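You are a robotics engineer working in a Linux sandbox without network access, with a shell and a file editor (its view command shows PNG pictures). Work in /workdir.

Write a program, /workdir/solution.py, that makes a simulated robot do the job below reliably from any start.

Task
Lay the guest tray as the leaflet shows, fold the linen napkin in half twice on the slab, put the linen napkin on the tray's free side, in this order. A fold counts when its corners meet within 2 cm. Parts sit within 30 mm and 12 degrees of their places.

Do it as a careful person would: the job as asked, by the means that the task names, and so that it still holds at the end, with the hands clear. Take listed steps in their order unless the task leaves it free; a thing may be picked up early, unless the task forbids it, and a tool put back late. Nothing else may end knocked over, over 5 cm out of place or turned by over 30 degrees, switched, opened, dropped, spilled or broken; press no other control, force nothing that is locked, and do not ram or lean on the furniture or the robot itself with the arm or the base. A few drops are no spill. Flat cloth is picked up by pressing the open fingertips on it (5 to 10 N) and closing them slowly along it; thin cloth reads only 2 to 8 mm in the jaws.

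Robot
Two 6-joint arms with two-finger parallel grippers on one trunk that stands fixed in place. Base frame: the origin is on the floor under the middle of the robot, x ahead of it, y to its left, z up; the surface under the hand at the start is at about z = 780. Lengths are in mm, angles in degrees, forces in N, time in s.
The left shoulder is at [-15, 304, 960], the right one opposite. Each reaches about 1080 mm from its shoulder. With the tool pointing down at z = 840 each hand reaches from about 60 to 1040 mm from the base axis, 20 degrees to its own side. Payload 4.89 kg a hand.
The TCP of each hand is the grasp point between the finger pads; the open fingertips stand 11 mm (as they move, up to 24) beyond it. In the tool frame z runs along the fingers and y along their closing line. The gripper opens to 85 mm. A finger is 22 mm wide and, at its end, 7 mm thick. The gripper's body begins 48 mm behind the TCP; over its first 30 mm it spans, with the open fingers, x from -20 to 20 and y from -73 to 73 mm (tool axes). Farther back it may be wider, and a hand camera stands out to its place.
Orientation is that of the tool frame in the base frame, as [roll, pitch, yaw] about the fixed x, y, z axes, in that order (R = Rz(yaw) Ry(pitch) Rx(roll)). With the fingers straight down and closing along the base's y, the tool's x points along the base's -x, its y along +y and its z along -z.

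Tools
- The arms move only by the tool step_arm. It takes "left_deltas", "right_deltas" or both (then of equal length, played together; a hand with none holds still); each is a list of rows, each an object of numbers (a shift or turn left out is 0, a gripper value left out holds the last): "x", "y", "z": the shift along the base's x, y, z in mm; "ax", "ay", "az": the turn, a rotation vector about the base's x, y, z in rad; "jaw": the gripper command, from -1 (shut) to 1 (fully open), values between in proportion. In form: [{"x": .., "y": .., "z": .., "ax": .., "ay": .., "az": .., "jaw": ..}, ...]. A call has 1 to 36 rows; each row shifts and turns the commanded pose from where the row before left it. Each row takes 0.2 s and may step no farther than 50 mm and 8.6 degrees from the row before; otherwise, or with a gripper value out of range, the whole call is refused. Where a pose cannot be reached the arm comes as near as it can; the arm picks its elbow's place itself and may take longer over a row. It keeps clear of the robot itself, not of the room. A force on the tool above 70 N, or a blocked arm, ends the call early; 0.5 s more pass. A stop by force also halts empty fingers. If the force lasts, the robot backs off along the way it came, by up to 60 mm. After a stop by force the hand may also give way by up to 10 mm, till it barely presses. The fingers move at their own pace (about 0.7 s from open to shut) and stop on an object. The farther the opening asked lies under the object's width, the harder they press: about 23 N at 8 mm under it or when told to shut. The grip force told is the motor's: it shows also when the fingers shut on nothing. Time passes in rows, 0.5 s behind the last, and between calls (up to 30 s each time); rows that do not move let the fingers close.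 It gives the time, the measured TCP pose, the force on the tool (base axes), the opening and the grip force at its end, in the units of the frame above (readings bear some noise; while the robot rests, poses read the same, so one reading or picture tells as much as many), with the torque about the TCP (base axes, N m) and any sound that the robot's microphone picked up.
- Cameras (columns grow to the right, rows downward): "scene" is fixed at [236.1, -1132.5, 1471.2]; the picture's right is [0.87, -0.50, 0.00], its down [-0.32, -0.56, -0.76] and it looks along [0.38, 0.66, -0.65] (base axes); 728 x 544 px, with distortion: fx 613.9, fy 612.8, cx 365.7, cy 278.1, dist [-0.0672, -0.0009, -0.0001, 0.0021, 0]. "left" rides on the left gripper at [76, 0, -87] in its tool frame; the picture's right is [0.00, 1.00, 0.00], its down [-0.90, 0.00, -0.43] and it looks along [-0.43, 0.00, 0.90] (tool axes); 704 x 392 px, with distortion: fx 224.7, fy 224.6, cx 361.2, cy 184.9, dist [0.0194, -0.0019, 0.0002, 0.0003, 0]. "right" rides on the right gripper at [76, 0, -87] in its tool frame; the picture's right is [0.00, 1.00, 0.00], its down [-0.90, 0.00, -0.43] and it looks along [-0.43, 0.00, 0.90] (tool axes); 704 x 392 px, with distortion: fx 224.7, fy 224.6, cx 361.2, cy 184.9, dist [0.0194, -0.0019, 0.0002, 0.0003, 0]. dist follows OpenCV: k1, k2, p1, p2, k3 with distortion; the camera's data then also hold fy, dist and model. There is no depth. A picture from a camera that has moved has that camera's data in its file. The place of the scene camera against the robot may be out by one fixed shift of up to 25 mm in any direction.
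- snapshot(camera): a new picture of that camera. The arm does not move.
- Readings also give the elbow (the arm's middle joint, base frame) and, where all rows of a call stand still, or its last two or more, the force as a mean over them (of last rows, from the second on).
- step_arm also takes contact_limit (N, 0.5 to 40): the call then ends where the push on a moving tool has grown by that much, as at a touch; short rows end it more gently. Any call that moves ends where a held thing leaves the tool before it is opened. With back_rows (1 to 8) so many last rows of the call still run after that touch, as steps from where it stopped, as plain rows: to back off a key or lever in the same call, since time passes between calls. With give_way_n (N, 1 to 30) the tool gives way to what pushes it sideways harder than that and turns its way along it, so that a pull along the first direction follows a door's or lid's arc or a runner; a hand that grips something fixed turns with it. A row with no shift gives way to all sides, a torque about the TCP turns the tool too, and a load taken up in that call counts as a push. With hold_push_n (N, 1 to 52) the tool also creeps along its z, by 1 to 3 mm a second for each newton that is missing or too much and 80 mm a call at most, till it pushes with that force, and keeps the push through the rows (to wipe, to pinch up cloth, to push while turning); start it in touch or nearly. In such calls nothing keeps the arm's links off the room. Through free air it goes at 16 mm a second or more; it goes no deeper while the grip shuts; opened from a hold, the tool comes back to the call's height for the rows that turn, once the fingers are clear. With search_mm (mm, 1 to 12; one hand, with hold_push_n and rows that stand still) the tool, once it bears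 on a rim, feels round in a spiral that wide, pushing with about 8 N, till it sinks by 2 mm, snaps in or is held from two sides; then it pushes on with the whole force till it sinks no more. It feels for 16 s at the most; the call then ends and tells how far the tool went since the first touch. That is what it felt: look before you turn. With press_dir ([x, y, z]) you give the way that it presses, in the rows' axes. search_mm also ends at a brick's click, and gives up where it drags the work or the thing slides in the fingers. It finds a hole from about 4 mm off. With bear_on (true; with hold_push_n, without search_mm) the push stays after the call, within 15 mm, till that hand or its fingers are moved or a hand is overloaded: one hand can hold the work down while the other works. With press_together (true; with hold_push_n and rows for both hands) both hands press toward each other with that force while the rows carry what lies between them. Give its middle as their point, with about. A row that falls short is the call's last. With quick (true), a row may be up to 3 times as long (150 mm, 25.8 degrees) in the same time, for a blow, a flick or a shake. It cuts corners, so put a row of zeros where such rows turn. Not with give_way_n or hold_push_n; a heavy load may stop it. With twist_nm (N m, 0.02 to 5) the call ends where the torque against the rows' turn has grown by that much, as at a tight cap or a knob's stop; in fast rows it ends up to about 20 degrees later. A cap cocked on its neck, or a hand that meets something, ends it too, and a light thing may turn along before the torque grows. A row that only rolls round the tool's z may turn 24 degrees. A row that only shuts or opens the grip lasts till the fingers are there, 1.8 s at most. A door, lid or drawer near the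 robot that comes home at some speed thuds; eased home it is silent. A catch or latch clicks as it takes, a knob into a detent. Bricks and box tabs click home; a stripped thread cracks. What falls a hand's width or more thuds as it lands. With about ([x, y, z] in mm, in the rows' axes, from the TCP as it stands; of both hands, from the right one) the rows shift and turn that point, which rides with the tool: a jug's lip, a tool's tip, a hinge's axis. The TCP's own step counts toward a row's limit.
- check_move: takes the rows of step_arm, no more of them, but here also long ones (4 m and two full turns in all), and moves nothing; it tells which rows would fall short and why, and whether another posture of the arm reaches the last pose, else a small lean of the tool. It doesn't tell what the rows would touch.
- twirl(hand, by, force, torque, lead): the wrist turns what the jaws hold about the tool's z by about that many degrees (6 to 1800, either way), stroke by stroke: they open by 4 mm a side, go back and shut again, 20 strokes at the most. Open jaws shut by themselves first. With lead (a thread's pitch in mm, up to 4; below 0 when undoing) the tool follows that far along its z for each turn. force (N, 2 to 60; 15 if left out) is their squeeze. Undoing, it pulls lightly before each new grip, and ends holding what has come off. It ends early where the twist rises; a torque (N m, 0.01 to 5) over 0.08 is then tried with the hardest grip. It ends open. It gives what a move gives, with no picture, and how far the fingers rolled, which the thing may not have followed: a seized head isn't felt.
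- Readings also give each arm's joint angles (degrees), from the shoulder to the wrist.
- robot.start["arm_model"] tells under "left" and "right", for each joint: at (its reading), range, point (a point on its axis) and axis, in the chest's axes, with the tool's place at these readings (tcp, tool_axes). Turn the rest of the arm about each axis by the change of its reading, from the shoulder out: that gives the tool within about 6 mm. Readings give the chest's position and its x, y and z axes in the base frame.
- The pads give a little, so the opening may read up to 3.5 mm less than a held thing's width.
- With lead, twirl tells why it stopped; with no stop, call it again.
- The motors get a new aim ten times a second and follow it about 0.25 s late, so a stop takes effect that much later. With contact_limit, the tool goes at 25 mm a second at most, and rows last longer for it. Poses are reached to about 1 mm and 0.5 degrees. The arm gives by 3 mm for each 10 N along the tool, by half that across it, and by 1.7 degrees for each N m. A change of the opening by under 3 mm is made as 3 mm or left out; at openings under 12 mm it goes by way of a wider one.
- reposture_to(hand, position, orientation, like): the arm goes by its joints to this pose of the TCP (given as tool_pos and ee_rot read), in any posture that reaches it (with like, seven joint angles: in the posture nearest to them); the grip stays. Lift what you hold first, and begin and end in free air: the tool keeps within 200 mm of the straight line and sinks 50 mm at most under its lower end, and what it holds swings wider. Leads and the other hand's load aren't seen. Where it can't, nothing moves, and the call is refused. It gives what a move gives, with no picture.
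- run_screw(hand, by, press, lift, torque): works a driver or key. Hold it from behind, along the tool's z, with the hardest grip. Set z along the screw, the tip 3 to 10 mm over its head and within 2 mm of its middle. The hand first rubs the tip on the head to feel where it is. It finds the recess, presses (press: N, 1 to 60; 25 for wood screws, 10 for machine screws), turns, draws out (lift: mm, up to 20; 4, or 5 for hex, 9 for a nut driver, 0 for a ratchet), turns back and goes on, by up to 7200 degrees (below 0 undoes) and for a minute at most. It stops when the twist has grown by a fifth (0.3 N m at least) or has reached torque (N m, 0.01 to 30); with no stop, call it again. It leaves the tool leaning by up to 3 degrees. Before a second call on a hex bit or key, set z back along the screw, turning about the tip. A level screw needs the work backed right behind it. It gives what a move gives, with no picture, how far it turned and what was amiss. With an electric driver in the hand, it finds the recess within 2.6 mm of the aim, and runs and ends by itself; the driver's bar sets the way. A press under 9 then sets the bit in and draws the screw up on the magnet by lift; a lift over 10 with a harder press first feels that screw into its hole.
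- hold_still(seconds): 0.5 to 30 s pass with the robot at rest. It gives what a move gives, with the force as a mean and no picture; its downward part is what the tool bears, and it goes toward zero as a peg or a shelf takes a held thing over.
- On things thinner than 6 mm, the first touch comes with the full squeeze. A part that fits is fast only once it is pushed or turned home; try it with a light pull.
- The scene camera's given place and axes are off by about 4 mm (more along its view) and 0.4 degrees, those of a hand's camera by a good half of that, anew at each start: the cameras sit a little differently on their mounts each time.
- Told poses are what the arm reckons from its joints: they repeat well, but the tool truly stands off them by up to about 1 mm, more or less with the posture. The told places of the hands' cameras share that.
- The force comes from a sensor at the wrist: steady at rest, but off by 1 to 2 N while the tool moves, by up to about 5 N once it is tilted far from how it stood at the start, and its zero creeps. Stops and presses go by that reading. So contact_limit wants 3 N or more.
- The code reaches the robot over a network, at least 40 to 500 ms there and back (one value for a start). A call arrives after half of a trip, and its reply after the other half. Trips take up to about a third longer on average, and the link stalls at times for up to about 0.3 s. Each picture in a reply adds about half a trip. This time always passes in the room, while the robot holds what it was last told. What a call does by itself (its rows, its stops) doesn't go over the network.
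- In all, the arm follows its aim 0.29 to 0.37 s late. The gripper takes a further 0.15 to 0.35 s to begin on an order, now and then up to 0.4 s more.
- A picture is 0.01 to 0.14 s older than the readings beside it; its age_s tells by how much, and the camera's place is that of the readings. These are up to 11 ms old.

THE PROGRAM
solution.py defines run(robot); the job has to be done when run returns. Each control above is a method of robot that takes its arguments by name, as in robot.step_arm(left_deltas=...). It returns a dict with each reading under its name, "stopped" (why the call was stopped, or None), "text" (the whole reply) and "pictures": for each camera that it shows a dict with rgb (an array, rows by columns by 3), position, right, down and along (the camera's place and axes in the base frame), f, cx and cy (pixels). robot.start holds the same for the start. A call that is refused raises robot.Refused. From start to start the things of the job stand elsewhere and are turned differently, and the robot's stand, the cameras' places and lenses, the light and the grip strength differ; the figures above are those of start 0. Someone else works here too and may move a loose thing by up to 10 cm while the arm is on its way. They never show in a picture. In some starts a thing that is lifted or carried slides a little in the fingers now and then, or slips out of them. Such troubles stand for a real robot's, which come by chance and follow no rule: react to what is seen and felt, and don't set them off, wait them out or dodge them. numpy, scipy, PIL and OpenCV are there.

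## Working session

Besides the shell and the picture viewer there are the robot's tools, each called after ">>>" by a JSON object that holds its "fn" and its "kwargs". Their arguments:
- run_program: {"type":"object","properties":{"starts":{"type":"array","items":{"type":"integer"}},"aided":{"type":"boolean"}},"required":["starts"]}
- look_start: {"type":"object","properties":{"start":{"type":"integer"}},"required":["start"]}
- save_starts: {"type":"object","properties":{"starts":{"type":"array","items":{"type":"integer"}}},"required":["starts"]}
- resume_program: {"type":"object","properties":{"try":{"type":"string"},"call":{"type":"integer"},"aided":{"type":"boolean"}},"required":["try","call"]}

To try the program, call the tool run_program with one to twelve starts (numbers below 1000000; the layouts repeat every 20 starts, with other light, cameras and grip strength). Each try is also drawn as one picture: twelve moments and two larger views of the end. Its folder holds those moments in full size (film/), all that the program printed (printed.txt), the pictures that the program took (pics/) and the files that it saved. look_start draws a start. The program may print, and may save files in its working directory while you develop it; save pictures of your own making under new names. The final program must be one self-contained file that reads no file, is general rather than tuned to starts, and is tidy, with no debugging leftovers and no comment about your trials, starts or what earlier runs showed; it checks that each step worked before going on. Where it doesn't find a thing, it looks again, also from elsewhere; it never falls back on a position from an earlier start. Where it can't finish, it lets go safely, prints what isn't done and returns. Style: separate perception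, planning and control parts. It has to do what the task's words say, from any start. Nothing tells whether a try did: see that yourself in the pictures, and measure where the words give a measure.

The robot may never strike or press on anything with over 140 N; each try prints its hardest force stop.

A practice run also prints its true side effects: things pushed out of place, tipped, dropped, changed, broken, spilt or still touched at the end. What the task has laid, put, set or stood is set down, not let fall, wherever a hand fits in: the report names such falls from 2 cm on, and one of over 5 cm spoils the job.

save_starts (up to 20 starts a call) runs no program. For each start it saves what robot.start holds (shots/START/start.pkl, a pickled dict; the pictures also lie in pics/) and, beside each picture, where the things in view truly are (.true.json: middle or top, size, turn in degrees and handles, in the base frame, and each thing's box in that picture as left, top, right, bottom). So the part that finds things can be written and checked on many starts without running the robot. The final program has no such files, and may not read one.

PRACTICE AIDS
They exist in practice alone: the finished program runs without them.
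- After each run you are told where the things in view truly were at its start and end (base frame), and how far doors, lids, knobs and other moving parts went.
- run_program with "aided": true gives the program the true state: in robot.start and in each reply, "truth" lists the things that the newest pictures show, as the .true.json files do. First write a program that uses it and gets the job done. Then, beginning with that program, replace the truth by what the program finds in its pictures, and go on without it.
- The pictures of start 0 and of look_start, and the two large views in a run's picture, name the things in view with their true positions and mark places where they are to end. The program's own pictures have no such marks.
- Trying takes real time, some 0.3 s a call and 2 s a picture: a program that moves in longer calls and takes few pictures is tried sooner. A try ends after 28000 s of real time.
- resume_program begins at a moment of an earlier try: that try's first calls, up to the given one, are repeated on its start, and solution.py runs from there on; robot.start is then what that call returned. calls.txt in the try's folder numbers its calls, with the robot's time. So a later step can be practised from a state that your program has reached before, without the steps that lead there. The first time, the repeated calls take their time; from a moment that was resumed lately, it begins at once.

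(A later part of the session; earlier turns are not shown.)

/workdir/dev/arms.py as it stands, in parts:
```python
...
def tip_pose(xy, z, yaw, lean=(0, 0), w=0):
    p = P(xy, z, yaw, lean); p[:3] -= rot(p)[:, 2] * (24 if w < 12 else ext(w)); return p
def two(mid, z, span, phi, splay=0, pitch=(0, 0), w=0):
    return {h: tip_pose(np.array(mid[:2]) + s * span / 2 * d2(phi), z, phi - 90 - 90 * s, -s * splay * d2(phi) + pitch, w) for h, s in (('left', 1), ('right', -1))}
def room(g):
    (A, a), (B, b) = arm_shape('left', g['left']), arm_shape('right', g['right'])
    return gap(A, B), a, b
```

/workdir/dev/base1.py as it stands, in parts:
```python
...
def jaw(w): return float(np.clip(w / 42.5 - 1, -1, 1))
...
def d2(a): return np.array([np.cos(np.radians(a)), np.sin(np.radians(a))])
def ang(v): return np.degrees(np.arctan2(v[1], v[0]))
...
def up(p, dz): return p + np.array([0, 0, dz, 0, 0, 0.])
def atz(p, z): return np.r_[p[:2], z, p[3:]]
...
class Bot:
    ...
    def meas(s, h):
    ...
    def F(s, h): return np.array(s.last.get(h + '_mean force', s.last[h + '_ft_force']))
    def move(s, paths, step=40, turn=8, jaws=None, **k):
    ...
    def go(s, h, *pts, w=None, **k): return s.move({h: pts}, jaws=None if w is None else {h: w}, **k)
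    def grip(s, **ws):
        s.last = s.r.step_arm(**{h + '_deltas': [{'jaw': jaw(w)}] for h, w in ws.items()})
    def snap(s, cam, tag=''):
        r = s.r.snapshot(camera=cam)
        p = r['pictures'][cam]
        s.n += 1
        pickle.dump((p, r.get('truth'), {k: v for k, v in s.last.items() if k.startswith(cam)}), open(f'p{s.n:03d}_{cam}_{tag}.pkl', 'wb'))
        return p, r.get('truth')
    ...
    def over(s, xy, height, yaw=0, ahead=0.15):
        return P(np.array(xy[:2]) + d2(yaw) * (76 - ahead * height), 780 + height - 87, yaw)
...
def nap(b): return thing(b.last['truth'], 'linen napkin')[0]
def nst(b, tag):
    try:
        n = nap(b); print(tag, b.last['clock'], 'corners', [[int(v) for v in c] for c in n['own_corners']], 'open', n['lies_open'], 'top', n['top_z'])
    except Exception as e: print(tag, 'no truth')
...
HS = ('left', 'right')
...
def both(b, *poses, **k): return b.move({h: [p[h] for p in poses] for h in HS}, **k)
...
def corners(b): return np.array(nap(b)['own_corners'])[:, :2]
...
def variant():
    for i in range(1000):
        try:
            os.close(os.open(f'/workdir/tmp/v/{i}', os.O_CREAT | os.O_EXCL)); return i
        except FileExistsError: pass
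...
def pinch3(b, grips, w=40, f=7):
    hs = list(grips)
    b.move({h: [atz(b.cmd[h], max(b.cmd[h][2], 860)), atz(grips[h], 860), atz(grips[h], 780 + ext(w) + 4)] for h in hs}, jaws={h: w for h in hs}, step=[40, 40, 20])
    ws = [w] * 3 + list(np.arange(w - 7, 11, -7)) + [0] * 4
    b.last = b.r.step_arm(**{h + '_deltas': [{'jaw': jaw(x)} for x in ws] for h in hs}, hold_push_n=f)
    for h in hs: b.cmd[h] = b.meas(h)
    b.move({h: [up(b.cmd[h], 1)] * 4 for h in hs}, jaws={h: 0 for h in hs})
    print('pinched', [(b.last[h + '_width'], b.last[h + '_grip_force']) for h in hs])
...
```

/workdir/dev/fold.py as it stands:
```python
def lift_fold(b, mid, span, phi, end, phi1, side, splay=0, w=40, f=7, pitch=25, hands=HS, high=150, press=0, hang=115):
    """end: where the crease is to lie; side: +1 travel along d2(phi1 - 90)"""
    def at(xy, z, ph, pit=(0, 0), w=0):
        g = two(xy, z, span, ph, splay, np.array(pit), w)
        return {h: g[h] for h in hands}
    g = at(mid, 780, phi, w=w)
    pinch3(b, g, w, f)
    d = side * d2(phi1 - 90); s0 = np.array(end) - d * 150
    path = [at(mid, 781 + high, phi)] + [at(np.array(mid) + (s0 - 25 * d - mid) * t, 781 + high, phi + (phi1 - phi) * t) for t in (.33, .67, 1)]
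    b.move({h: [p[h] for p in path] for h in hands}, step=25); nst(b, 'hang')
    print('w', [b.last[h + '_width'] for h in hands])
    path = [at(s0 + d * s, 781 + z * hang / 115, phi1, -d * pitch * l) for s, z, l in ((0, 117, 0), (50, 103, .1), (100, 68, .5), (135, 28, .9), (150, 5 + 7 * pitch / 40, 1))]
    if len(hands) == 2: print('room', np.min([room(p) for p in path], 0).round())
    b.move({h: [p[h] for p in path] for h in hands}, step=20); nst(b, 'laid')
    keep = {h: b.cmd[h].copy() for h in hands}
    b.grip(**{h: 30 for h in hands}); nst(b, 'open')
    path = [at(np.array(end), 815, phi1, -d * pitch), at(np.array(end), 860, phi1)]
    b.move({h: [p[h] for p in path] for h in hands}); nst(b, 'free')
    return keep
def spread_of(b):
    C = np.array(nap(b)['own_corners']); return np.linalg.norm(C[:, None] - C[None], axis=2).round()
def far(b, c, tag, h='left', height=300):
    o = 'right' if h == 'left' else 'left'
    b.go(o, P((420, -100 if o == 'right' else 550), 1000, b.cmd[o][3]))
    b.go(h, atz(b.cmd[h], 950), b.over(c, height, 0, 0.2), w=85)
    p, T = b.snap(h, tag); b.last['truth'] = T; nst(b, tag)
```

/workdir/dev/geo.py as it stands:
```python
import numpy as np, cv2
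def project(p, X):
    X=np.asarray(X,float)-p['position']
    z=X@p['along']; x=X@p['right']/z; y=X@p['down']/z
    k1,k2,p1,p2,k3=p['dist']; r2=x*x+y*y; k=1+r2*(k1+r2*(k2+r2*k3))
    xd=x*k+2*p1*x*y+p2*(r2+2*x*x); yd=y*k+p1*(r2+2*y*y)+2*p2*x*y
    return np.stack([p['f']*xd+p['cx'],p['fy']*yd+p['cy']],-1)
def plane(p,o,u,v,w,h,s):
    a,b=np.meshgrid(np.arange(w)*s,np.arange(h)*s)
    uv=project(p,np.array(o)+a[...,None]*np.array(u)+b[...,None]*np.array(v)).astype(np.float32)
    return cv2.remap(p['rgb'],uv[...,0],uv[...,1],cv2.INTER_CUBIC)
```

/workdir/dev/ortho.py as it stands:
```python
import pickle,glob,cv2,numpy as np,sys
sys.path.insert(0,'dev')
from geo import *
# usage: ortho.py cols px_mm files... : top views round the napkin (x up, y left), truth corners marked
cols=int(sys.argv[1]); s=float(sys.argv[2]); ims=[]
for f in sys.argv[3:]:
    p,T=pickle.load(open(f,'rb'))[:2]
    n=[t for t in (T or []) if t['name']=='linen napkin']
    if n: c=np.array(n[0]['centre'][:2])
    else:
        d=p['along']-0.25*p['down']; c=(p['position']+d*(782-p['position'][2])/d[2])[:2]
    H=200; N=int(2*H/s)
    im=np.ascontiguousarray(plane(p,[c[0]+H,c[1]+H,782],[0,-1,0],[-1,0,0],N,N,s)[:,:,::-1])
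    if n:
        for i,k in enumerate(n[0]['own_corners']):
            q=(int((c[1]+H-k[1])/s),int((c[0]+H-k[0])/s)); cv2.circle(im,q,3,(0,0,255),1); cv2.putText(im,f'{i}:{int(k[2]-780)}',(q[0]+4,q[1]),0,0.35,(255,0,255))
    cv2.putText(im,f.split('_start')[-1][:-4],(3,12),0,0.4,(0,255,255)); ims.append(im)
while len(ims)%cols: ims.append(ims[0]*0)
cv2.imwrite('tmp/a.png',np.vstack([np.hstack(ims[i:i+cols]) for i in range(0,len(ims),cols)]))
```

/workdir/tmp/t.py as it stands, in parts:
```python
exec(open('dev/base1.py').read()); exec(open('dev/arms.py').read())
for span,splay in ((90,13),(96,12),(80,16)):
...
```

>>> {"fn": "resume_program", "kwargs": {"try": "runs/023_start3", "call": 135, "aided": true}}

```text
start 3: the program ran to its end; ended at 379 s after 11 calls; force stops 0; side effects: none; picture: runs/025_start3/film.png
truly, at the start (base frame, mm): guest tray middle [500.0, -210.0, 792.0], turned -90.0 degrees; teacup middle [754.0, -524.0, 811.0], turned -20.0 degrees; teacup middle [637.0, 139.0, 811.0], turned -175.0 degrees; creamer middle [724.0, -338.0, 813.0], turned -72.0 degrees; tea saucer middle [464.0, 150.0, 791.0], turned -92.0 degrees; wrapped tea cake middle [693.0, -261.0, 791.0], turned -104.0 degrees; wrapped rice cake middle [705.0, -176.0, 791.0], turned -112.0 degrees; linen napkin middle [424.0, -621.0, 797.0], its own corners [[438.0, -617.0, 781.0], [397.0, -699.0, 781.0], [471.0, -711.0, 781.0], [480.0, -490.0, 781.0]], 34% lying open; slab top [820.0, -100.0, 780.0], turned -90.0 degrees; tray's free side top [452.0, -125.0, 782.0], turned -90.0 degrees; leaflet middle [881.0, -160.0, 913.0], turned -88.0 degrees; tower post middle [580.0, -840.0, 894.0], turned -90.0 degrees
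truly, at the end (base frame, mm): guest tray middle [500.0, -210.0, 792.0], turned -90.0 degrees; teacup middle [581.0, -229.0, 814.0], turned 91.0 degrees; teacup middle [581.0, -101.0, 814.0], turned 90.0 degrees; creamer middle [593.0, -341.0, 816.0], turned -91.0 degrees; tea saucer middle [447.0, -299.0, 794.0], turned -93.0 degrees; linen napkin middle [507.0, 195.0, 792.0], its own corners [[476.0, 129.0, 792.0], [482.0, 126.0, 803.0], [436.0, 189.0, 781.0], [479.0, 198.0, 781.0]], 26% lying open; slab top [820.0, -100.0, 780.0], turned -90.0 degrees; tray's free side top [452.0, -125.0, 782.0], turned -90.0 degrees
variant 1
pinched [(9.9, 27.0)]
hang 366.9 corners [[426, 135, 830], [357, 132, 849], [429, 183, 781], [456, 193, 781]] open 0.13 top 965.0
w [9.2]
laid 370.7 corners [[476, 130, 793], [482, 127, 804], [435, 189, 781], [480, 198, 781]] open 0.24 top 822.0
open 372.2 corners [[476, 129, 792], [481, 126, 803], [436, 189, 781], [479, 198, 781]] open 0.25 top 821.0
free 373.6 corners [[476, 129, 792], [482, 126, 803], [436, 189, 781], [479, 198, 781]] open 0.26 top 822.0
fold2 378.2 corners [[476, 129, 792], [482, 126, 803], [436, 189, 781], [479, 198, 781]] open 0.26 top 822.0
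[[ 0. 13. 73. 70.]
 [13.  0. 81. 75.]
 [73. 81.  0. 44.]
 [70. 75. 44.  0.]]
```

```bash
cd /workdir; python3 dev/ortho.py 2 0.8 runs/024_start3/p*fold*.pkl runs/025_start3/p*fold*.pkl
```

```text
(no output)
```

View /workdir/tmp/a.png

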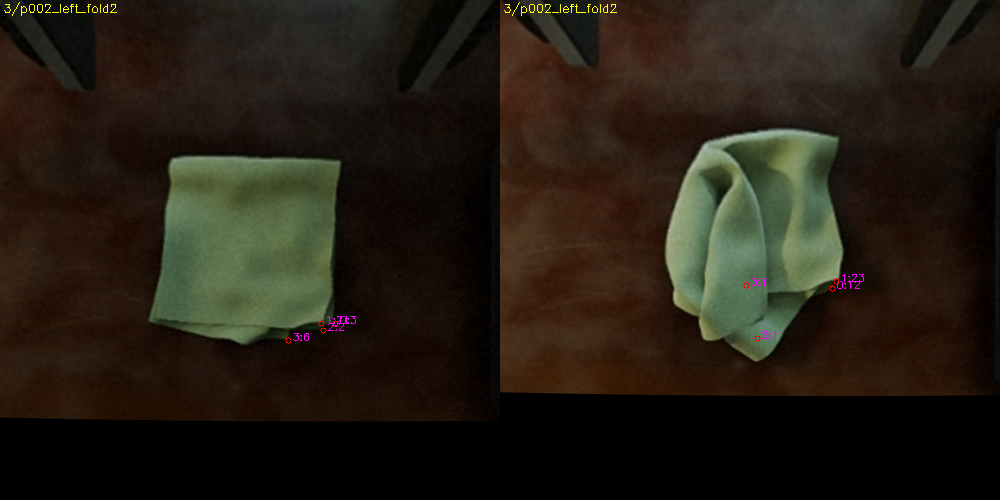

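```bash
cd /workdir
python3 - <<'EOF'
s=open('dev/fold.py').read()
s=s.replace("press=0, hang=115):","press=0, hang=115, custom=None):")
s=s.replace("""        g = two(xy, z, span, ph, splay, np.array(pit), w)
""","""        g = two(xy, z, span, ph, splay, np.array(pit), w)
        if custom: g = {h: tip_pose(np.array(xy[:2]) + o * d2(ph), z, ph + dy, -sp * d2(ph) + np.array(pit), w) for h, (o, dy, sp) in custom.items()}
""")
open('dev/fold.py','w').write(s)
s=open('dev/base1.py').read()
s=s.replace("ws = [w] * 3 + list(np.arange(w - 7, 11, -7)) + [0] * 4","ws = [w] * 5 + list(np.arange(w - 6, 11, -6)) + [0] * 5")
open('dev/base1.py','w').write(s)
EOF
cat > dev/c2.py <<'EOF'
def run(robot):
    b = Bot(robot); v = variant(); print('variant', v)
    b.last['truth'] = b.snap('left', 'flat')[1]
    ctr = np.array([520, 190.]); side = 1
    C = corners(b); e = d2(100); L = C[np.argsort(C @ e)]; A, B = L[:2].mean(0), L[2:].mean(0)
    phi = ang(B - A) - 90; mid = (A + B) / 2 + side * d2(phi) * 64
    g = two(mid, 950, 300, 60, 13); b.go('left', up(b.cmd['left'], 0), g['left']); b.go('right', g['right'])
    both(b, two(mid, 900, 170, phi, 13))
    if v == 0:
        lift_fold(b, mid, 92, phi, ctr + 55 * d2(0), 90, 1, splay=13, w=60, f=25, pitch=10, hang=108)
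    else: lift_fold(b, mid, 92, phi, ctr + 55 * d2(0), 90, 1, w=40, f=12, pitch=10, hang=115, custom={'left': (48, -180, 24), 'right': (-58, -90, 0)})
    far(b, ctr, 'fold2'); print(spread_of(b))
EOF
rm -f tmp/v/*; cat dev/base1.py dev/arms.py dev/fold.py dev/c2.py > solution.py
```

```text
(no output)
```

>>> {"fn": "resume_program", "kwargs": {"try": "runs/023_start3", "call": 135, "aided": true}}

```text
start 3: the program ran to its end; ended at 418 s after 14 calls; force stops 0; side effects: none; picture: runs/026_start3/film.png
truly, at the start (base frame, mm): guest tray middle [500.0, -210.0, 792.0], turned -90.0 degrees; teacup middle [754.0, -524.0, 811.0], turned -20.0 degrees; teacup middle [637.0, 139.0, 811.0], turned -175.0 degrees; creamer middle [724.0, -338.0, 813.0], turned -72.0 degrees; tea saucer middle [464.0, 150.0, 791.0], turned -92.0 degrees; wrapped tea cake middle [693.0, -261.0, 791.0], turned -104.0 degrees; wrapped rice cake middle [705.0, -176.0, 791.0], turned -112.0 degrees; linen napkin middle [424.0, -621.0, 797.0], its own corners [[438.0, -617.0, 781.0], [397.0, -699.0, 781.0], [471.0, -711.0, 781.0], [480.0, -490.0, 781.0]], 34% lying open; slab top [820.0, -100.0, 780.0], turned -90.0 degrees; tray's free side top [452.0, -125.0, 782.0], turned -90.0 degrees; leaflet middle [881.0, -160.0, 913.0], turned -88.0 degrees; tower post middle [580.0, -840.0, 894.0], turned -90.0 degrees
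truly, at the end (base frame, mm): guest tray middle [500.0, -210.0, 792.0], turned -90.0 degrees; teacup middle [581.0, -229.0, 814.0], turned 91.0 degrees; teacup middle [581.0, -101.0, 814.0], turned 90.0 degrees; creamer middle [593.0, -341.0, 816.0], turned -91.0 degrees; tea saucer middle [447.0, -299.0, 794.0], turned -93.0 degrees; linen napkin middle [541.0, 179.0, 785.0], its own corners [[511.0, 104.0, 782.0], [492.0, 109.0, 796.0], [488.0, 104.0, 781.0], [466.0, 131.0, 790.0]], 27% lying open; slab top [820.0, -100.0, 780.0], turned -90.0 degrees; tray's free side top [452.0, -125.0, 782.0], turned -90.0 degrees
variant 0
pinched [(2.6, 29.1), (88.1, 0.1)]
STOPPED stopped in row 4 (right hand): the held thing left the tool; the commanded pose is now the measured one
hang 401.9 corners [[478, 86, 785], [443, 270, 793], [439, 274, 781], [485, 82, 781]] open 0.35 top 851.0
w [2.6, 40.3]
room [ 25.  74. 157.]
laid 407.3 corners [[512, 104, 781], [493, 109, 795], [489, 105, 781], [467, 131, 790]] open 0.22 top 825.0
open 410.3 corners [[511, 104, 782], [492, 109, 796], [488, 104, 781], [466, 131, 790]] open 0.24 top 823.0
free 411.7 corners [[511, 104, 782], [492, 109, 796], [488, 104, 781], [466, 131, 790]] open 0.27 top 801.0
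fold2 417.8 corners [[511, 104, 782], [492, 109, 796], [488, 104, 781], [466, 131, 790]] open 0.27 top 801.0
[[ 0. 24. 23. 53.]
 [24.  0. 16. 35.]
 [23. 16.  0. 36.]
 [53. 35. 36.  0.]]
```

>>> {"fn": "resume_program", "kwargs": {"try": "runs/023_start3", "call": 135, "aided": true}}

```text
start 3: the program ran to its end; ended at 392 s after 14 calls; force stops 0; side effects: none; picture: runs/027_start3/film.png
truly, at the start (base frame, mm): guest tray middle [500.0, -210.0, 792.0], turned -90.0 degrees; teacup middle [754.0, -524.0, 811.0], turned -20.0 degrees; teacup middle [637.0, 139.0, 811.0], turned -175.0 degrees; creamer middle [724.0, -338.0, 813.0], turned -72.0 degrees; tea saucer middle [464.0, 150.0, 791.0], turned -92.0 degrees; wrapped tea cake middle [693.0, -261.0, 791.0], turned -104.0 degrees; wrapped rice cake middle [705.0, -176.0, 791.0], turned -112.0 degrees; linen napkin middle [424.0, -621.0, 797.0], its own corners [[438.0, -617.0, 781.0], [397.0, -699.0, 781.0], [471.0, -711.0, 781.0], [480.0, -490.0, 781.0]], 34% lying open; slab top [820.0, -100.0, 780.0], turned -90.0 degrees; tray's free side top [452.0, -125.0, 782.0], turned -90.0 degrees; leaflet middle [881.0, -160.0, 913.0], turned -88.0 degrees; tower post middle [580.0, -840.0, 894.0], turned -90.0 degrees
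truly, at the end (base frame, mm): guest tray middle [500.0, -210.0, 792.0], turned -90.0 degrees; teacup middle [581.0, -229.0, 814.0], turned 91.0 degrees; teacup middle [581.0, -101.0, 814.0], turned 90.0 degrees; creamer middle [593.0, -341.0, 816.0], turned -91.0 degrees; tea saucer middle [447.0, -299.0, 794.0], turned -93.0 degrees; wrapped tea cake middle [447.0, -299.0, 800.0], turned -90.0 degrees; wrapped rice cake middle [446.0, -298.0, 822.0], turned -90.0 degrees; linen napkin middle [517.0, 190.0, 787.0], its own corners [[507.0, 88.0, 785.0], [451.0, 131.0, 790.0], [415.0, 183.0, 781.0], [487.0, 191.0, 780.0]], 31% lying open; slab top [820.0, -100.0, 780.0], turned -90.0 degrees; tray's free side top [452.0, -125.0, 782.0], turned -90.0 degrees
variant 1
pinched [(2.0, 29.3), (6.3, 3.3)]
SHORT left [ 0.6 -1.8 -6.2 -0.3 -0.5 -0.5] []
SHORT right [-3.3  0.8 -5.5 -0.2  0.1 -0.3] []
hang 378.0 corners [[428, 102, 831], [343, 109, 837], [358, 202, 781], [452, 182, 781]] open 0.15 top 938.0
w [2.0, 2.0]
room [ 30.  61. 120.]
laid 381.6 corners [[507, 88, 785], [451, 131, 790], [416, 184, 781], [487, 191, 780]] open 0.3 top 804.0
open 384.1 corners [[507, 88, 785], [451, 131, 790], [415, 183, 781], [487, 191, 780]] open 0.31 top 805.0
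free 385.6 corners [[507, 88, 785], [451, 131, 790], [415, 183, 781], [487, 191, 780]] open 0.31 top 806.0
fold2 391.6 corners [[507, 88, 785], [451, 131, 790], [415, 183, 781], [487, 191, 780]] open 0.31 top 806.0
[[  0.  71. 132. 105.]
 [ 71.   0.  64.  71.]
 [132.  64.   0.  72.]
 [105.  71.  72.   0.]]
```

```bash
cd /workdir; python3 dev/ortho.py 2 0.8 runs/026_start3/p*fold*.pkl runs/027_start3/p*fold*.pkl
```

```text
(no output)
```

View /workdir/tmp/a.png

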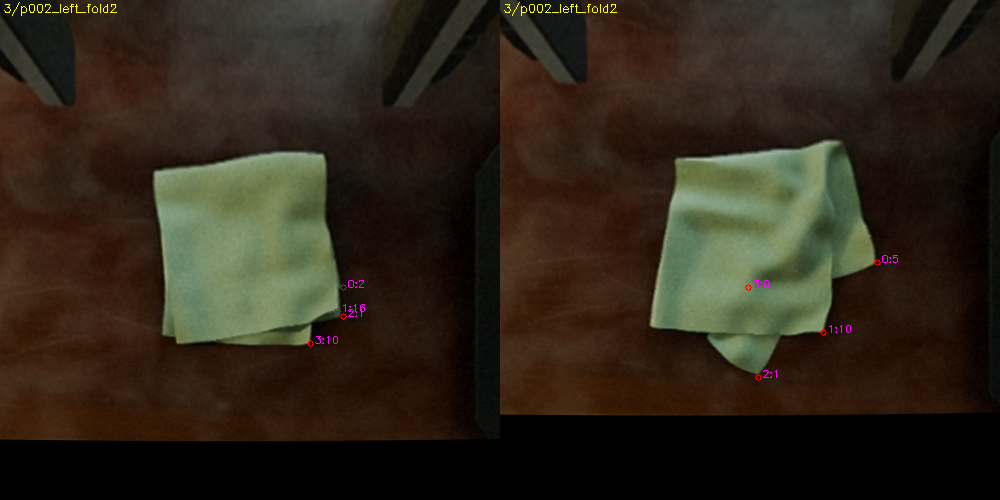

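```bash
cd /workdir
cat > dev/c2.py <<'EOF'
def run(robot):
    b = Bot(robot); v = variant(); print('variant', v)
    b.last['truth'] = b.snap('left', 'flat')[1]
    ctr = np.array([520, 190.]); side = 1
    C = corners(b); e = d2(100); L = C[np.argsort(C @ e)]; A, B = L[:2].mean(0), L[2:].mean(0)
    phi = ang(B - A) - 90; mid = (A + B) / 2 + side * d2(phi) * 64
    g = two(mid, 950, 300, 60, 13); b.move({'left': [g['left']], 'right': [up(b.cmd['right'], 1)]}, jaws={'left': 82, 'right': 82})
    both(b, g, two(mid, 900, 170, phi, 11), two(mid, 830, 100, phi, 11, w=82), two(mid, 785, 100, phi, 11, w=82), step=[40, 40, 40, 20])
    C0 = corners(b); M = np.array([d2(phi), d2(phi + 90)]).T
    def rep(tag): print(tag, b.last['clock'], [(b.last[h + '_width'], round(b.F(h)[2], 1)) for h in HS], ((corners(b) - C0) @ M).round().tolist(), nap(b)['top_z'])
    def stage(ws, s):
        b.last = b.r.step_arm(**{h + '_deltas': [{'jaw': jaw(x), 'x': float(s * d2(phi)[0]), 'y': float(s * d2(phi)[1])} for x in ws] for h in HS}, hold_push_n=9)
        for h in HS: b.cmd[h] = b.meas(h)
        rep(ws[-1])
    s = (0, 7)[v]
    stage([82] * 5, 0)
    stage([78, 74, 70, 66, 62, 62, 62], -s)
    stage([58, 54, 50, 46, 42, 42, 42], s)
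    stage([38, 34, 30, 26, 22, 22, 22], -s)
    stage([18, 14, 0, 0, 0, 0, 0], s)
    b.move({h: [up(b.cmd[h], 1)] * 4 for h in HS}, jaws={h: 0 for h in HS}); rep('shut')
    both(b, two(mid, 931, 100, phi, 11), step=25); nst(b, 'hang'); rep('hang')
EOF
rm -f tmp/v/*; cat dev/base1.py dev/arms.py dev/fold.py dev/c2.py > solution.py
```

```text
(no output)
```

>>> {"fn": "resume_program", "kwargs": {"try": "runs/023_start3", "call": 135, "aided": true}}

```text
start 3: the program ran to its end; ended at 377 s after 10 calls; force stops 0; side effects: guest napkin is still touched; picture: runs/028_start3/film.png
truly, at the start (base frame, mm): guest tray middle [500.0, -210.0, 792.0], turned -90.0 degrees; teacup middle [754.0, -524.0, 811.0], turned -20.0 degrees; teacup middle [637.0, 139.0, 811.0], turned -175.0 degrees; creamer middle [724.0, -338.0, 813.0], turned -72.0 degrees; tea saucer middle [464.0, 150.0, 791.0], turned -92.0 degrees; wrapped tea cake middle [693.0, -261.0, 791.0], turned -104.0 degrees; wrapped rice cake middle [705.0, -176.0, 791.0], turned -112.0 degrees; linen napkin middle [424.0, -621.0, 797.0], its own corners [[438.0, -617.0, 781.0], [397.0, -699.0, 781.0], [471.0, -711.0, 781.0], [480.0, -490.0, 781.0]], 34% lying open; slab top [820.0, -100.0, 780.0], turned -90.0 degrees; tray's free side top [452.0, -125.0, 782.0], turned -90.0 degrees; leaflet middle [881.0, -160.0, 913.0], turned -88.0 degrees; tower post middle [580.0, -840.0, 894.0], turned -90.0 degrees
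truly, at the end (base frame, mm): guest tray middle [500.0, -210.0, 792.0], turned -90.0 degrees; teacup middle [581.0, -229.0, 814.0], turned 91.0 degrees; teacup middle [581.0, -101.0, 814.0], turned 90.0 degrees; creamer middle [593.0, -341.0, 816.0], turned -91.0 degrees; tea saucer middle [447.0, -299.0, 794.0], turned -93.0 degrees; wrapped tea cake middle [447.0, -299.0, 800.0], turned -90.0 degrees; wrapped rice cake middle [446.0, -298.0, 822.0], turned -90.0 degrees; linen napkin middle [514.0, 188.0, 889.0], its own corners [[452.0, 167.0, 835.0], [453.0, 207.0, 837.0], [451.0, 181.0, 831.0], [459.0, 173.0, 826.0]], 7% lying open; slab top [820.0, -100.0, 780.0], turned -90.0 degrees; tray's free side top [452.0, -125.0, 782.0], turned -90.0 degrees; large cup middle [639.0, 608.0, 814.0], turned 58.0 degrees
variant 0
82 360.7 [(83.5, np.float64(7.4)), (81.5, np.float64(8.0))] [[-1.0, 2.0], [1.0, -0.0], [0.0, 1.0], [-1.0, 2.0]] 797.0
62 363.1 [(66.3, np.float64(14.5)), (64.7, np.float64(11.4))] [[-3.0, 11.0], [-0.0, -7.0], [-1.0, -7.0], [-2.0, 11.0]] 806.0
42 366.9 [(41.6, np.float64(10.3)), (41.2, np.float64(10.9))] [[-1.0, 22.0], [1.0, -18.0], [-0.0, -18.0], [-1.0, 23.0]] 814.0
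22 369.8 [(21.1, np.float64(10.2)), (21.1, np.float64(9.8))] [[-2.0, 32.0], [1.0, -29.0], [-1.0, -28.0], [-1.0, 32.0]] 817.0
0 373.6 [(6.3, np.float64(9.7)), (3.6, np.float64(9.6))] [[-8.0, 45.0], [2.0, -38.0], [-0.0, -37.0], [-6.0, 46.0]] 819.0
shut 375.2 [(5.9, np.float64(7.0)), (3.6, np.float64(7.7))] [[-8.0, 45.0], [2.0, -38.0], [-0.0, -37.0], [-6.0, 46.0]] 819.0
hang 377.2 corners [[452, 164, 835], [453, 203, 836], [451, 178, 831], [460, 172, 826]] open 0.08 top 963.0
hang 377.2 [(4.0, np.float64(-0.1)), (3.6, np.float64(-1.4))] [[-6.0, 117.0], [-1.0, -105.0], [-3.0, -132.0], [2.0, 125.0]] 963.0
```

>>> {"fn": "resume_program", "kwargs": {"try": "runs/023_start3", "call": 135, "aided": true}}

```text
start 3: the program ran to its end; ended at 375 s after 10 calls; force stops 0; side effects: guest napkin is still touched; picture: runs/029_start3/film.png
truly, at the start (base frame, mm): guest tray middle [500.0, -210.0, 792.0], turned -90.0 degrees; teacup middle [754.0, -524.0, 811.0], turned -20.0 degrees; teacup middle [637.0, 139.0, 811.0], turned -175.0 degrees; creamer middle [724.0, -338.0, 813.0], turned -72.0 degrees; tea saucer middle [464.0, 150.0, 791.0], turned -92.0 degrees; wrapped tea cake middle [693.0, -261.0, 791.0], turned -104.0 degrees; wrapped rice cake middle [705.0, -176.0, 791.0], turned -112.0 degrees; linen napkin middle [424.0, -621.0, 797.0], its own corners [[438.0, -617.0, 781.0], [397.0, -699.0, 781.0], [471.0, -711.0, 781.0], [480.0, -490.0, 781.0]], 34% lying open; slab top [820.0, -100.0, 780.0], turned -90.0 degrees; tray's free side top [452.0, -125.0, 782.0], turned -90.0 degrees; leaflet middle [881.0, -160.0, 913.0], turned -88.0 degrees; tower post middle [580.0, -840.0, 894.0], turned -90.0 degrees
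truly, at the end (base frame, mm): guest tray middle [500.0, -210.0, 792.0], turned -90.0 degrees; teacup middle [581.0, -229.0, 814.0], turned 91.0 degrees; teacup middle [581.0, -101.0, 814.0], turned 90.0 degrees; creamer middle [593.0, -341.0, 816.0], turned -91.0 degrees; tea saucer middle [447.0, -299.0, 794.0], turned -93.0 degrees; wrapped tea cake middle [447.0, -299.0, 800.0], turned -90.0 degrees; wrapped rice cake middle [446.0, -298.0, 822.0], turned -90.0 degrees; linen napkin middle [512.0, 188.0, 889.0], its own corners [[444.0, 165.0, 840.0], [451.0, 206.0, 840.0], [448.0, 183.0, 834.0], [454.0, 186.0, 821.0]], 7% lying open; slab top [820.0, -100.0, 780.0], turned -90.0 degrees; tray's free side top [452.0, -125.0, 782.0], turned -90.0 degrees; large cup middle [639.0, 608.0, 814.0], turned 58.0 degrees
variant 1
82 360.6 [(83.5, np.float64(7.8)), (83.2, np.float64(8.2))] [[0.0, 0.0], [1.0, -0.0], [0.0, 0.0], [0.0, 0.0]] 797.0
62 362.8 [(62.4, np.float64(7.0)), (64.7, np.float64(11.2))] [[-52.0, 22.0], [-50.0, -22.0], [-50.0, -22.0], [-51.0, 21.0]] 809.0
42 365.7 [(45.2, np.float64(10.1)), (44.6, np.float64(8.3))] [[-3.0, 34.0], [2.0, -33.0], [-0.0, -32.0], [-3.0, 34.0]] 815.0
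22 368.6 [(19.5, np.float64(10.4)), (24.4, np.float64(15.6))] [[-49.0, 38.0], [-46.0, -38.0], [-47.0, -39.0], [-45.0, 38.0]] 818.0
0 371.4 [(9.9, np.float64(14.4)), (3.6, np.float64(4.6))] [[-4.0, 39.0], [1.0, -39.0], [-1.0, -38.0], [-3.0, 37.0]] 818.0
shut 373.1 [(9.9, np.float64(12.5)), (3.6, np.float64(4.5))] [[-4.0, 39.0], [1.0, -39.0], [-1.0, -38.0], [-3.0, 37.0]] 818.0
SHORT left [-0.3  0.6 -6.  -0.  -0.3 -0. ] []
hang 375.1 corners [[444, 164, 840], [451, 203, 839], [449, 180, 834], [454, 181, 821]] open 0.07 top 963.0
hang 375.1 [(9.9, np.float64(-0.7)), (2.6, np.float64(-0.2))] [[-13.0, 118.0], [-3.0, -105.0], [-5.0, -130.0], [-3.0, 134.0]] 963.0
```

```bash
cd /workdir
cat >> dev/fold.py <<'EOF'
def wide_pinch(b, mid, span, phi, splay, w=82, f=9, rate=4):
    both(b, {h: atz(b.cmd[h], max(b.cmd[h][2], 880)) for h in HS}, two(mid, 870, span + 40, phi, splay, w=w), two(mid, 835, span, phi, splay, w=w), two(mid, 785, span, phi, splay, w=w), step=[40, 40, 40, 20], jaws={h: w for h in HS})
    ws = [w] * 5 + list(np.arange(w - rate, 13, -rate)) + [0] * 5
    b.last = b.r.step_arm(**{h + '_deltas': [{'jaw': jaw(x)} for x in ws] for h in HS}, hold_push_n=f)
    for h in HS: b.cmd[h] = up(b.meas(h), -0.3 * f)
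    b.move({h: [up(b.cmd[h], 2)] * 4 for h in HS}, jaws={h: 0 for h in HS})
    print('pinched', b.last['clock'], [(b.last[h + '_width'], b.last[h + '_grip_force']) for h in HS]); nst(b, 'pinched')
def hang_lay(b, mid, span, phi, splay, end, phi1, side, pitch, hang=100, z0=781, high=150, low=5):
    d = side * d2(phi1 - 90); s0 = np.array(end) - d * 1.28 * hang
    path = [two(mid, 781 + high, span, phi, splay)] + [two(np.array(mid) + (s0 - 15 * d - mid) * t, 781 + high, span, phi + (phi1 - phi) * t, splay) for t in (.33, .67, 1)]
    r = np.min([room(p) for p in path], 0)
    both(b, *path, step=25); nst(b, 'hang')
    path = [two(s0 + d * s * hang, z0 + z * hang + (low + 7 * pitch / 40) * (l == 1), span, phi1, splay, -d * pitch * l) for s, z, l in ((0, 1.02, 0), (.43, .9, .1), (.87, .59, .5), (1.17, .25, .9), (1.28, 0, 1))]
    print('room', r.round(), np.min([room(p) for p in path], 0).round(), [b.last[h + '_width'] for h in HS])
    both(b, *path, step=20); nst(b, 'laid')
    b.grip(left=26, right=26); nst(b, 'open')
    both(b, two(np.array(end) + d * 30 * np.tan(np.radians(pitch)), z0 + 45, span, phi1, splay, -d * pitch), two(np.array(end) + d * 30 * np.tan(np.radians(pitch)), 900, span + 40, phi1, splay)); nst(b, 'free')
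EOF
cat > dev/c2.py <<'EOF'
def run(robot):
    b = Bot(robot); v = variant(); print('variant', v)
    b.last['truth'] = b.snap('left', 'flat')[1]
    ctr = np.array([520, 190.]); side = 1
    C = corners(b); e = d2(100); L = C[np.argsort(C @ e)]; A, B = L[:2].mean(0), L[2:].mean(0)
    phi = ang(B - A) - 90; mid = (A + B) / 2 + side * d2(phi) * 64
    g = two(mid, 950, 300, 60, 13); b.move({'left': [g['left']], 'right': [up(b.cmd['right'], 1)]}, jaws={'left': 82, 'right': 82})
    both(b, g, two(mid, 900, 170, phi, 11))
    wide_pinch(b, mid, 100, phi, 11)
    end = ctr + [35, 0]
    hang_lay(b, mid, 100, phi, 11, end, 90, 1, (0, 20)[v]); print(spread_of(b).max())
    b.snap('left', 'fold2a')
    wide_pinch(b, end + [3, 0], 100, 90, 11, w=(50, 70)[v], f=(3, 6)[v])
    hang_lay(b, end + [3, 0], 100, 90, 11, np.array([450, -210 + 57.]), 0, 1, 25, z0=784); print(spread_of(b).max())
    both(b, two((450, -130), 1000, 400, 45, 0), two((450, -130), 1000, 600, 90, 0))
    b.go('left', b.over((450, -125), 300, 0, 0.2), w=85); p, T = b.snap('left', 'fold3')
EOF
rm -f tmp/v/*; cat dev/base1.py dev/arms.py dev/fold.py dev/c2.py > solution.py
```

```text
(no output)
```

>>> {"fn": "resume_program", "kwargs": {"try": "runs/023_start3", "call": 135, "aided": true}}

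```text
start 3: the program ran to its end; ended at 414 s after 21 calls; force stops 0; side effects: none; picture: runs/030_start3/film.png
truly, at the start (base frame, mm): guest tray middle [500.0, -210.0, 792.0], turned -90.0 degrees; teacup middle [754.0, -524.0, 811.0], turned -20.0 degrees; teacup middle [637.0, 139.0, 811.0], turned -175.0 degrees; creamer middle [724.0, -338.0, 813.0], turned -72.0 degrees; tea saucer middle [464.0, 150.0, 791.0], turned -92.0 degrees; wrapped tea cake middle [693.0, -261.0, 791.0], turned -104.0 degrees; wrapped rice cake middle [705.0, -176.0, 791.0], turned -112.0 degrees; linen napkin middle [424.0, -621.0, 797.0], its own corners [[438.0, -617.0, 781.0], [397.0, -699.0, 781.0], [471.0, -711.0, 781.0], [480.0, -490.0, 781.0]], 34% lying open; slab top [820.0, -100.0, 780.0], turned -90.0 degrees; tray's free side top [452.0, -125.0, 782.0], turned -90.0 degrees; leaflet middle [881.0, -160.0, 913.0], turned -88.0 degrees; tower post middle [580.0, -840.0, 894.0], turned -90.0 degrees
truly, at the end (base frame, mm): guest tray middle [500.0, -210.0, 792.0], turned -90.0 degrees; teacup middle [581.0, -229.0, 814.0], turned 91.0 degrees; teacup middle [581.0, -101.0, 814.0], turned 90.0 degrees; creamer middle [593.0, -341.0, 816.0], turned -91.0 degrees; tea saucer middle [447.0, -299.0, 794.0], turned -93.0 degrees; wrapped tea cake middle [447.0, -299.0, 800.0], turned -90.0 degrees; wrapped rice cake middle [446.0, -298.0, 822.0], turned -90.0 degrees; linen napkin middle [451.0, -119.0, 789.0], its own corners [[403.0, -38.0, 793.0], [386.0, -75.0, 800.0], [382.0, -71.0, 784.0], [415.0, -60.0, 791.0]], 25% lying open; slab top [820.0, -100.0, 780.0], turned -90.0 degrees; tray's free side top [452.0, -125.0, 782.0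], turned -90.0 degrees; leaflet middle [881.0, -160.0, 913.0], turned -88.0 degrees
variant 0
pinched 367.9 [(10.9, 26.8), (7.6, 26.0)]
pinched 367.9 corners [[470, 82, 786], [442, 272, 794], [438, 275, 781], [477, 76, 781]] open 0.38 top 816.0
hang 372.4 corners [[422, 118, 833], [391, 128, 836], [417, 122, 832], [413, 138, 809]] open 0.06 top 961.0
room [ 17.  23. 185.] [ 25.  73. 202.] [10.6, 3.3]
laid 376.7 corners [[468, 113, 785], [468, 123, 803], [465, 116, 784], [447, 142, 796]] open 0.22 top 818.0
open 378.5 corners [[466, 114, 785], [466, 124, 803], [462, 118, 784], [445, 143, 795]] open 0.24 top 815.0
free 380.0 corners [[466, 114, 785], [467, 124, 803], [463, 118, 784], [445, 143, 795]] open 0.27 top 803.0
37.0
pinched 395.5 [(4.0, 29.2), (5.3, 5.8)]
pinched 395.5 corners [[479, 115, 785], [486, 124, 802], [480, 119, 784], [458, 145, 795]] open 0.21 top 808.0
hang 399.9 corners [[407, 2, 812], [385, 22, 862], [387, -3, 852], [407, 7, 826]] open 0.09 top 954.0
room [ 25.  58. 165.] [ 23.  56. -41.] [3.6, 5.0]
laid 403.5 corners [[411, -34, 794], [383, -78, 798], [382, -72, 784], [418, -60, 791]] open 0.22 top 814.0
open 405.4 corners [[404, -38, 793], [386, -74, 800], [383, -71, 784], [415, -60, 791]] open 0.25 top 811.0
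free 407.2 corners [[403, -38, 793], [386, -75, 800], [382, -71, 784], [415, -60, 791]] open 0.25 top 809.0
41.0
```

>>> {"fn": "resume_program", "kwargs": {"try": "runs/023_start3", "call": 135, "aided": true}}

```text
start 3: the program ran to its end; ended at 416 s after 21 calls; force stops 0; side effects: none; picture: runs/031_start3/film.png
truly, at the start (base frame, mm): guest tray middle [500.0, -210.0, 792.0], turned -90.0 degrees; teacup middle [754.0, -524.0, 811.0], turned -20.0 degrees; teacup middle [637.0, 139.0, 811.0], turned -175.0 degrees; creamer middle [724.0, -338.0, 813.0], turned -72.0 degrees; tea saucer middle [464.0, 150.0, 791.0], turned -92.0 degrees; wrapped tea cake middle [693.0, -261.0, 791.0], turned -104.0 degrees; wrapped rice cake middle [705.0, -176.0, 791.0], turned -112.0 degrees; linen napkin middle [424.0, -621.0, 797.0], its own corners [[438.0, -617.0, 781.0], [397.0, -699.0, 781.0], [471.0, -711.0, 781.0], [480.0, -490.0, 781.0]], 34% lying open; slab top [820.0, -100.0, 780.0], turned -90.0 degrees; tray's free side top [452.0, -125.0, 782.0], turned -90.0 degrees; leaflet middle [881.0, -160.0, 913.0], turned -88.0 degrees; tower post middle [580.0, -840.0, 894.0], turned -90.0 degrees
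truly, at the end (base frame, mm): guest tray middle [500.0, -210.0, 792.0], turned -90.0 degrees; teacup middle [581.0, -229.0, 814.0], turned 91.0 degrees; teacup middle [581.0, -101.0, 814.0], turned 90.0 degrees; creamer middle [593.0, -341.0, 816.0], turned -91.0 degrees; tea saucer middle [447.0, -299.0, 794.0], turned -93.0 degrees; wrapped tea cake middle [447.0, -299.0, 800.0], turned -90.0 degrees; wrapped rice cake middle [446.0, -298.0, 822.0], turned -90.0 degrees; linen napkin middle [446.0, -134.0, 792.0], its own corners [[377.0, -86.0, 789.0], [386.0, -85.0, 811.0], [391.0, -68.0, 784.0], [408.0, -75.0, 792.0]], 23% lying open; slab top [820.0, -100.0, 780.0], turned -90.0 degrees; tray's free side top [452.0, -125.0, 782.0], turned -90.0 degrees; leaflet middle [881.0, -160.0, 913.0], turned -88.0 degrees
variant 1
pinched 367.9 [(10.9, 26.4), (2.6, 12.0)]
pinched 367.9 corners [[466, 89, 785], [442, 269, 794], [438, 277, 781], [476, 78, 781]] open 0.38 top 820.0
hang 372.4 corners [[422, 116, 837], [374, 122, 848], [409, 131, 828], [420, 127, 820]] open 0.09 top 964.0
room [ 17.  23. 185.] [ 24.  73. 131.] [10.9, 2.6]
laid 376.0 corners [[470, 114, 785], [464, 123, 802], [446, 134, 785], [453, 127, 790]] open 0.22 top 819.0
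open 377.4 corners [[470, 114, 785], [464, 124, 803], [445, 134, 785], [452, 127, 789]] open 0.23 top 817.0
free 379.1 corners [[470, 114, 785], [464, 124, 803], [445, 134, 785], [452, 127, 789]] open 0.25 top 805.0
32.0
pinched 397.5 [(5.9, 7.3), (6.9, 12.3)]
pinched 397.5 corners [[500, 113, 782], [497, 121, 800], [476, 131, 786], [482, 126, 787]] open 0.16 top 823.0
hang 401.9 corners [[382, -3, 860], [391, 22, 871], [395, -2, 847], [399, -4, 849]] open 0.06 top 970.0
room [ 25.  58. 165.] [ 23.  56. -41.] [4.0, 5.9]
laid 405.5 corners [[379, -91, 790], [387, -92, 810], [393, -74, 784], [410, -81, 793]] open 0.17 top 831.0
open 407.0 corners [[377, -86, 789], [386, -86, 811], [391, -68, 784], [408, -75, 792]] open 0.2 top 826.0
free 408.9 corners [[377, -86, 789], [386, -85, 811], [391, -68, 784], [408, -75, 792]] open 0.23 top 817.0
33.0
```

```bash
cd /workdir; python3 dev/ortho.py 2 0.8 runs/030_start3/p*fold*.pkl runs/031_start3/p*fold*.pkl
```

```text
(no output)
```

View /workdir/tmp/a.png

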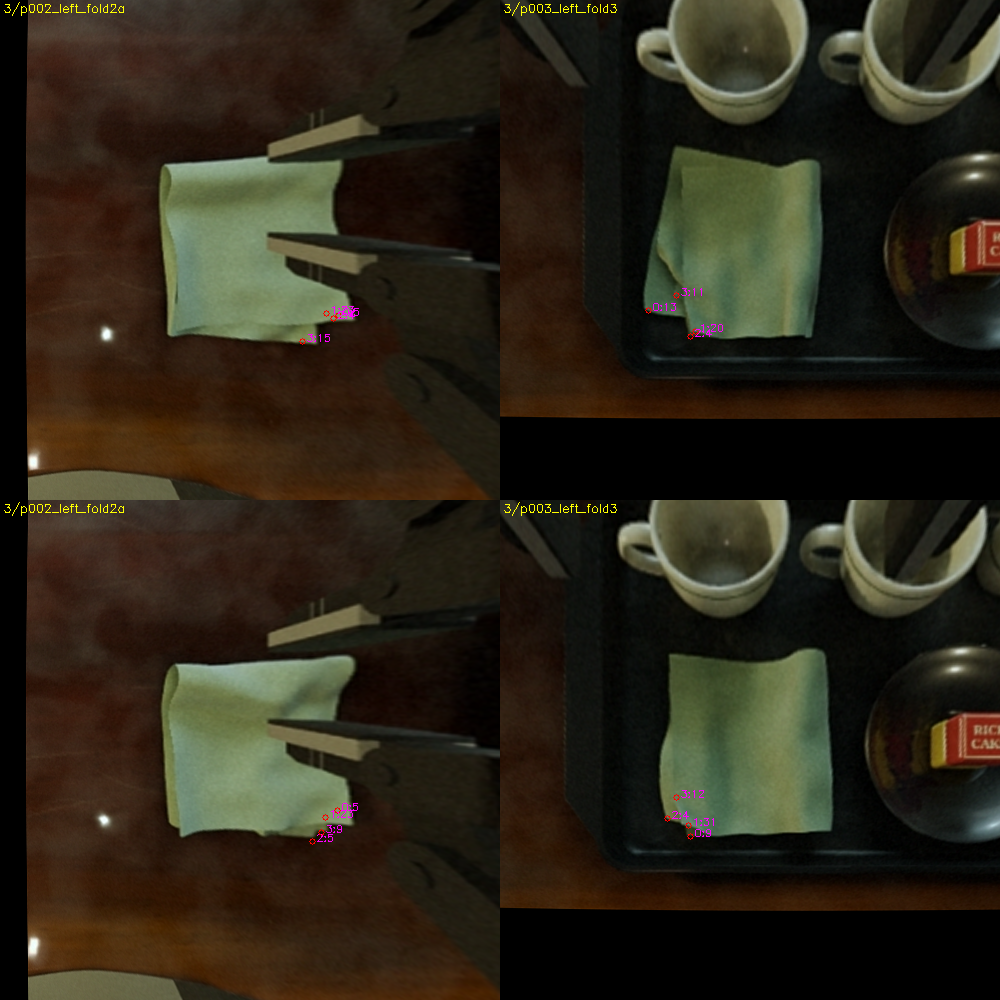

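```bash
cd /workdir
cat > dev/c2.py <<'EOF'
def run(robot):
    b = Bot(robot); v = variant(); print('variant', v)
    b.last['truth'] = b.snap('left', 'flat')[1]
    ctr = np.array([520, 190.]); side = 1
    C = corners(b); e = d2(100); L = C[np.argsort(C @ e)]; A, B = L[:2].mean(0), L[2:].mean(0)
    phi = ang(B - A) - 90; mid = (A + B) / 2 + side * d2(phi) * 64
    if v == 0:
        sp = mid + d2(phi) * 60
        b.move({h: [p] for h, p in two(sp, 900, 300, phi + 90, 8).items()}, jaws={'left': 0, 'right': 0})
        both(b, two(sp, 840, 100, phi + 90, 10), two(sp, 787, 100, phi + 90, 10), step=[40, 20])
        u = d2(phi + 90)
        b.last = b.r.step_arm(**{h + '_deltas': [{}] * 4 + [{'x': float(s * 6 * u[0]), 'y': float(s * 6 * u[1])}] * 12 for h, s in (('left', 1), ('right', -1))}, hold_push_n=4)
        for h in HS: b.cmd[h] = b.meas(h)
        nst(b, 'creased')
        b.move({h: [atz(b.cmd[h], 900)] for h in HS}); nst(b, 'creased')
        C = corners(b); e = d2(100); L = C[np.argsort(C @ e)]; A, B = L[:2].mean(0), L[2:].mean(0)
        phi = ang(B - A) - 90; mid = (A + B) / 2 + side * d2(phi) * 64
    g = two(mid, 950, 300, 60, 13); b.move({'left': [g['left']], 'right': [up(b.cmd['right'], 1)]}, jaws={'left': 82, 'right': 82})
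    both(b, g, two(mid, 900, 170, phi, 11))
    C0 = corners(b); M = np.array([d2(phi), d2(phi + 90)]).T
    def rep(tag): print(tag, [(b.last[h + '_width'], b.last[h + '_grip_force'], float(round(b.F(h)[2], 1))) for h in HS], np.c_[(corners(b) - C0) @ M, np.array(nap(b)['own_corners'])[:, 2] - 781].astype(int).tolist(), nap(b)['top_z'])
    wide_pinch(b, mid, 100, phi, 11, rate=(4, 3)[v], f=(9, 7)[v]); rep('p')
    for dz in (3, 5, 10, 20, 30, 40, 45):
        b.move({h: [up(b.cmd[h], dz)] * 2 for h in HS}, step=10); rep(dz)
    b.snap('right', 'hang')
EOF
rm -f tmp/v/*; cat dev/base1.py dev/arms.py dev/fold.py dev/c2.py > solution.py
```

```text
(no output)
```

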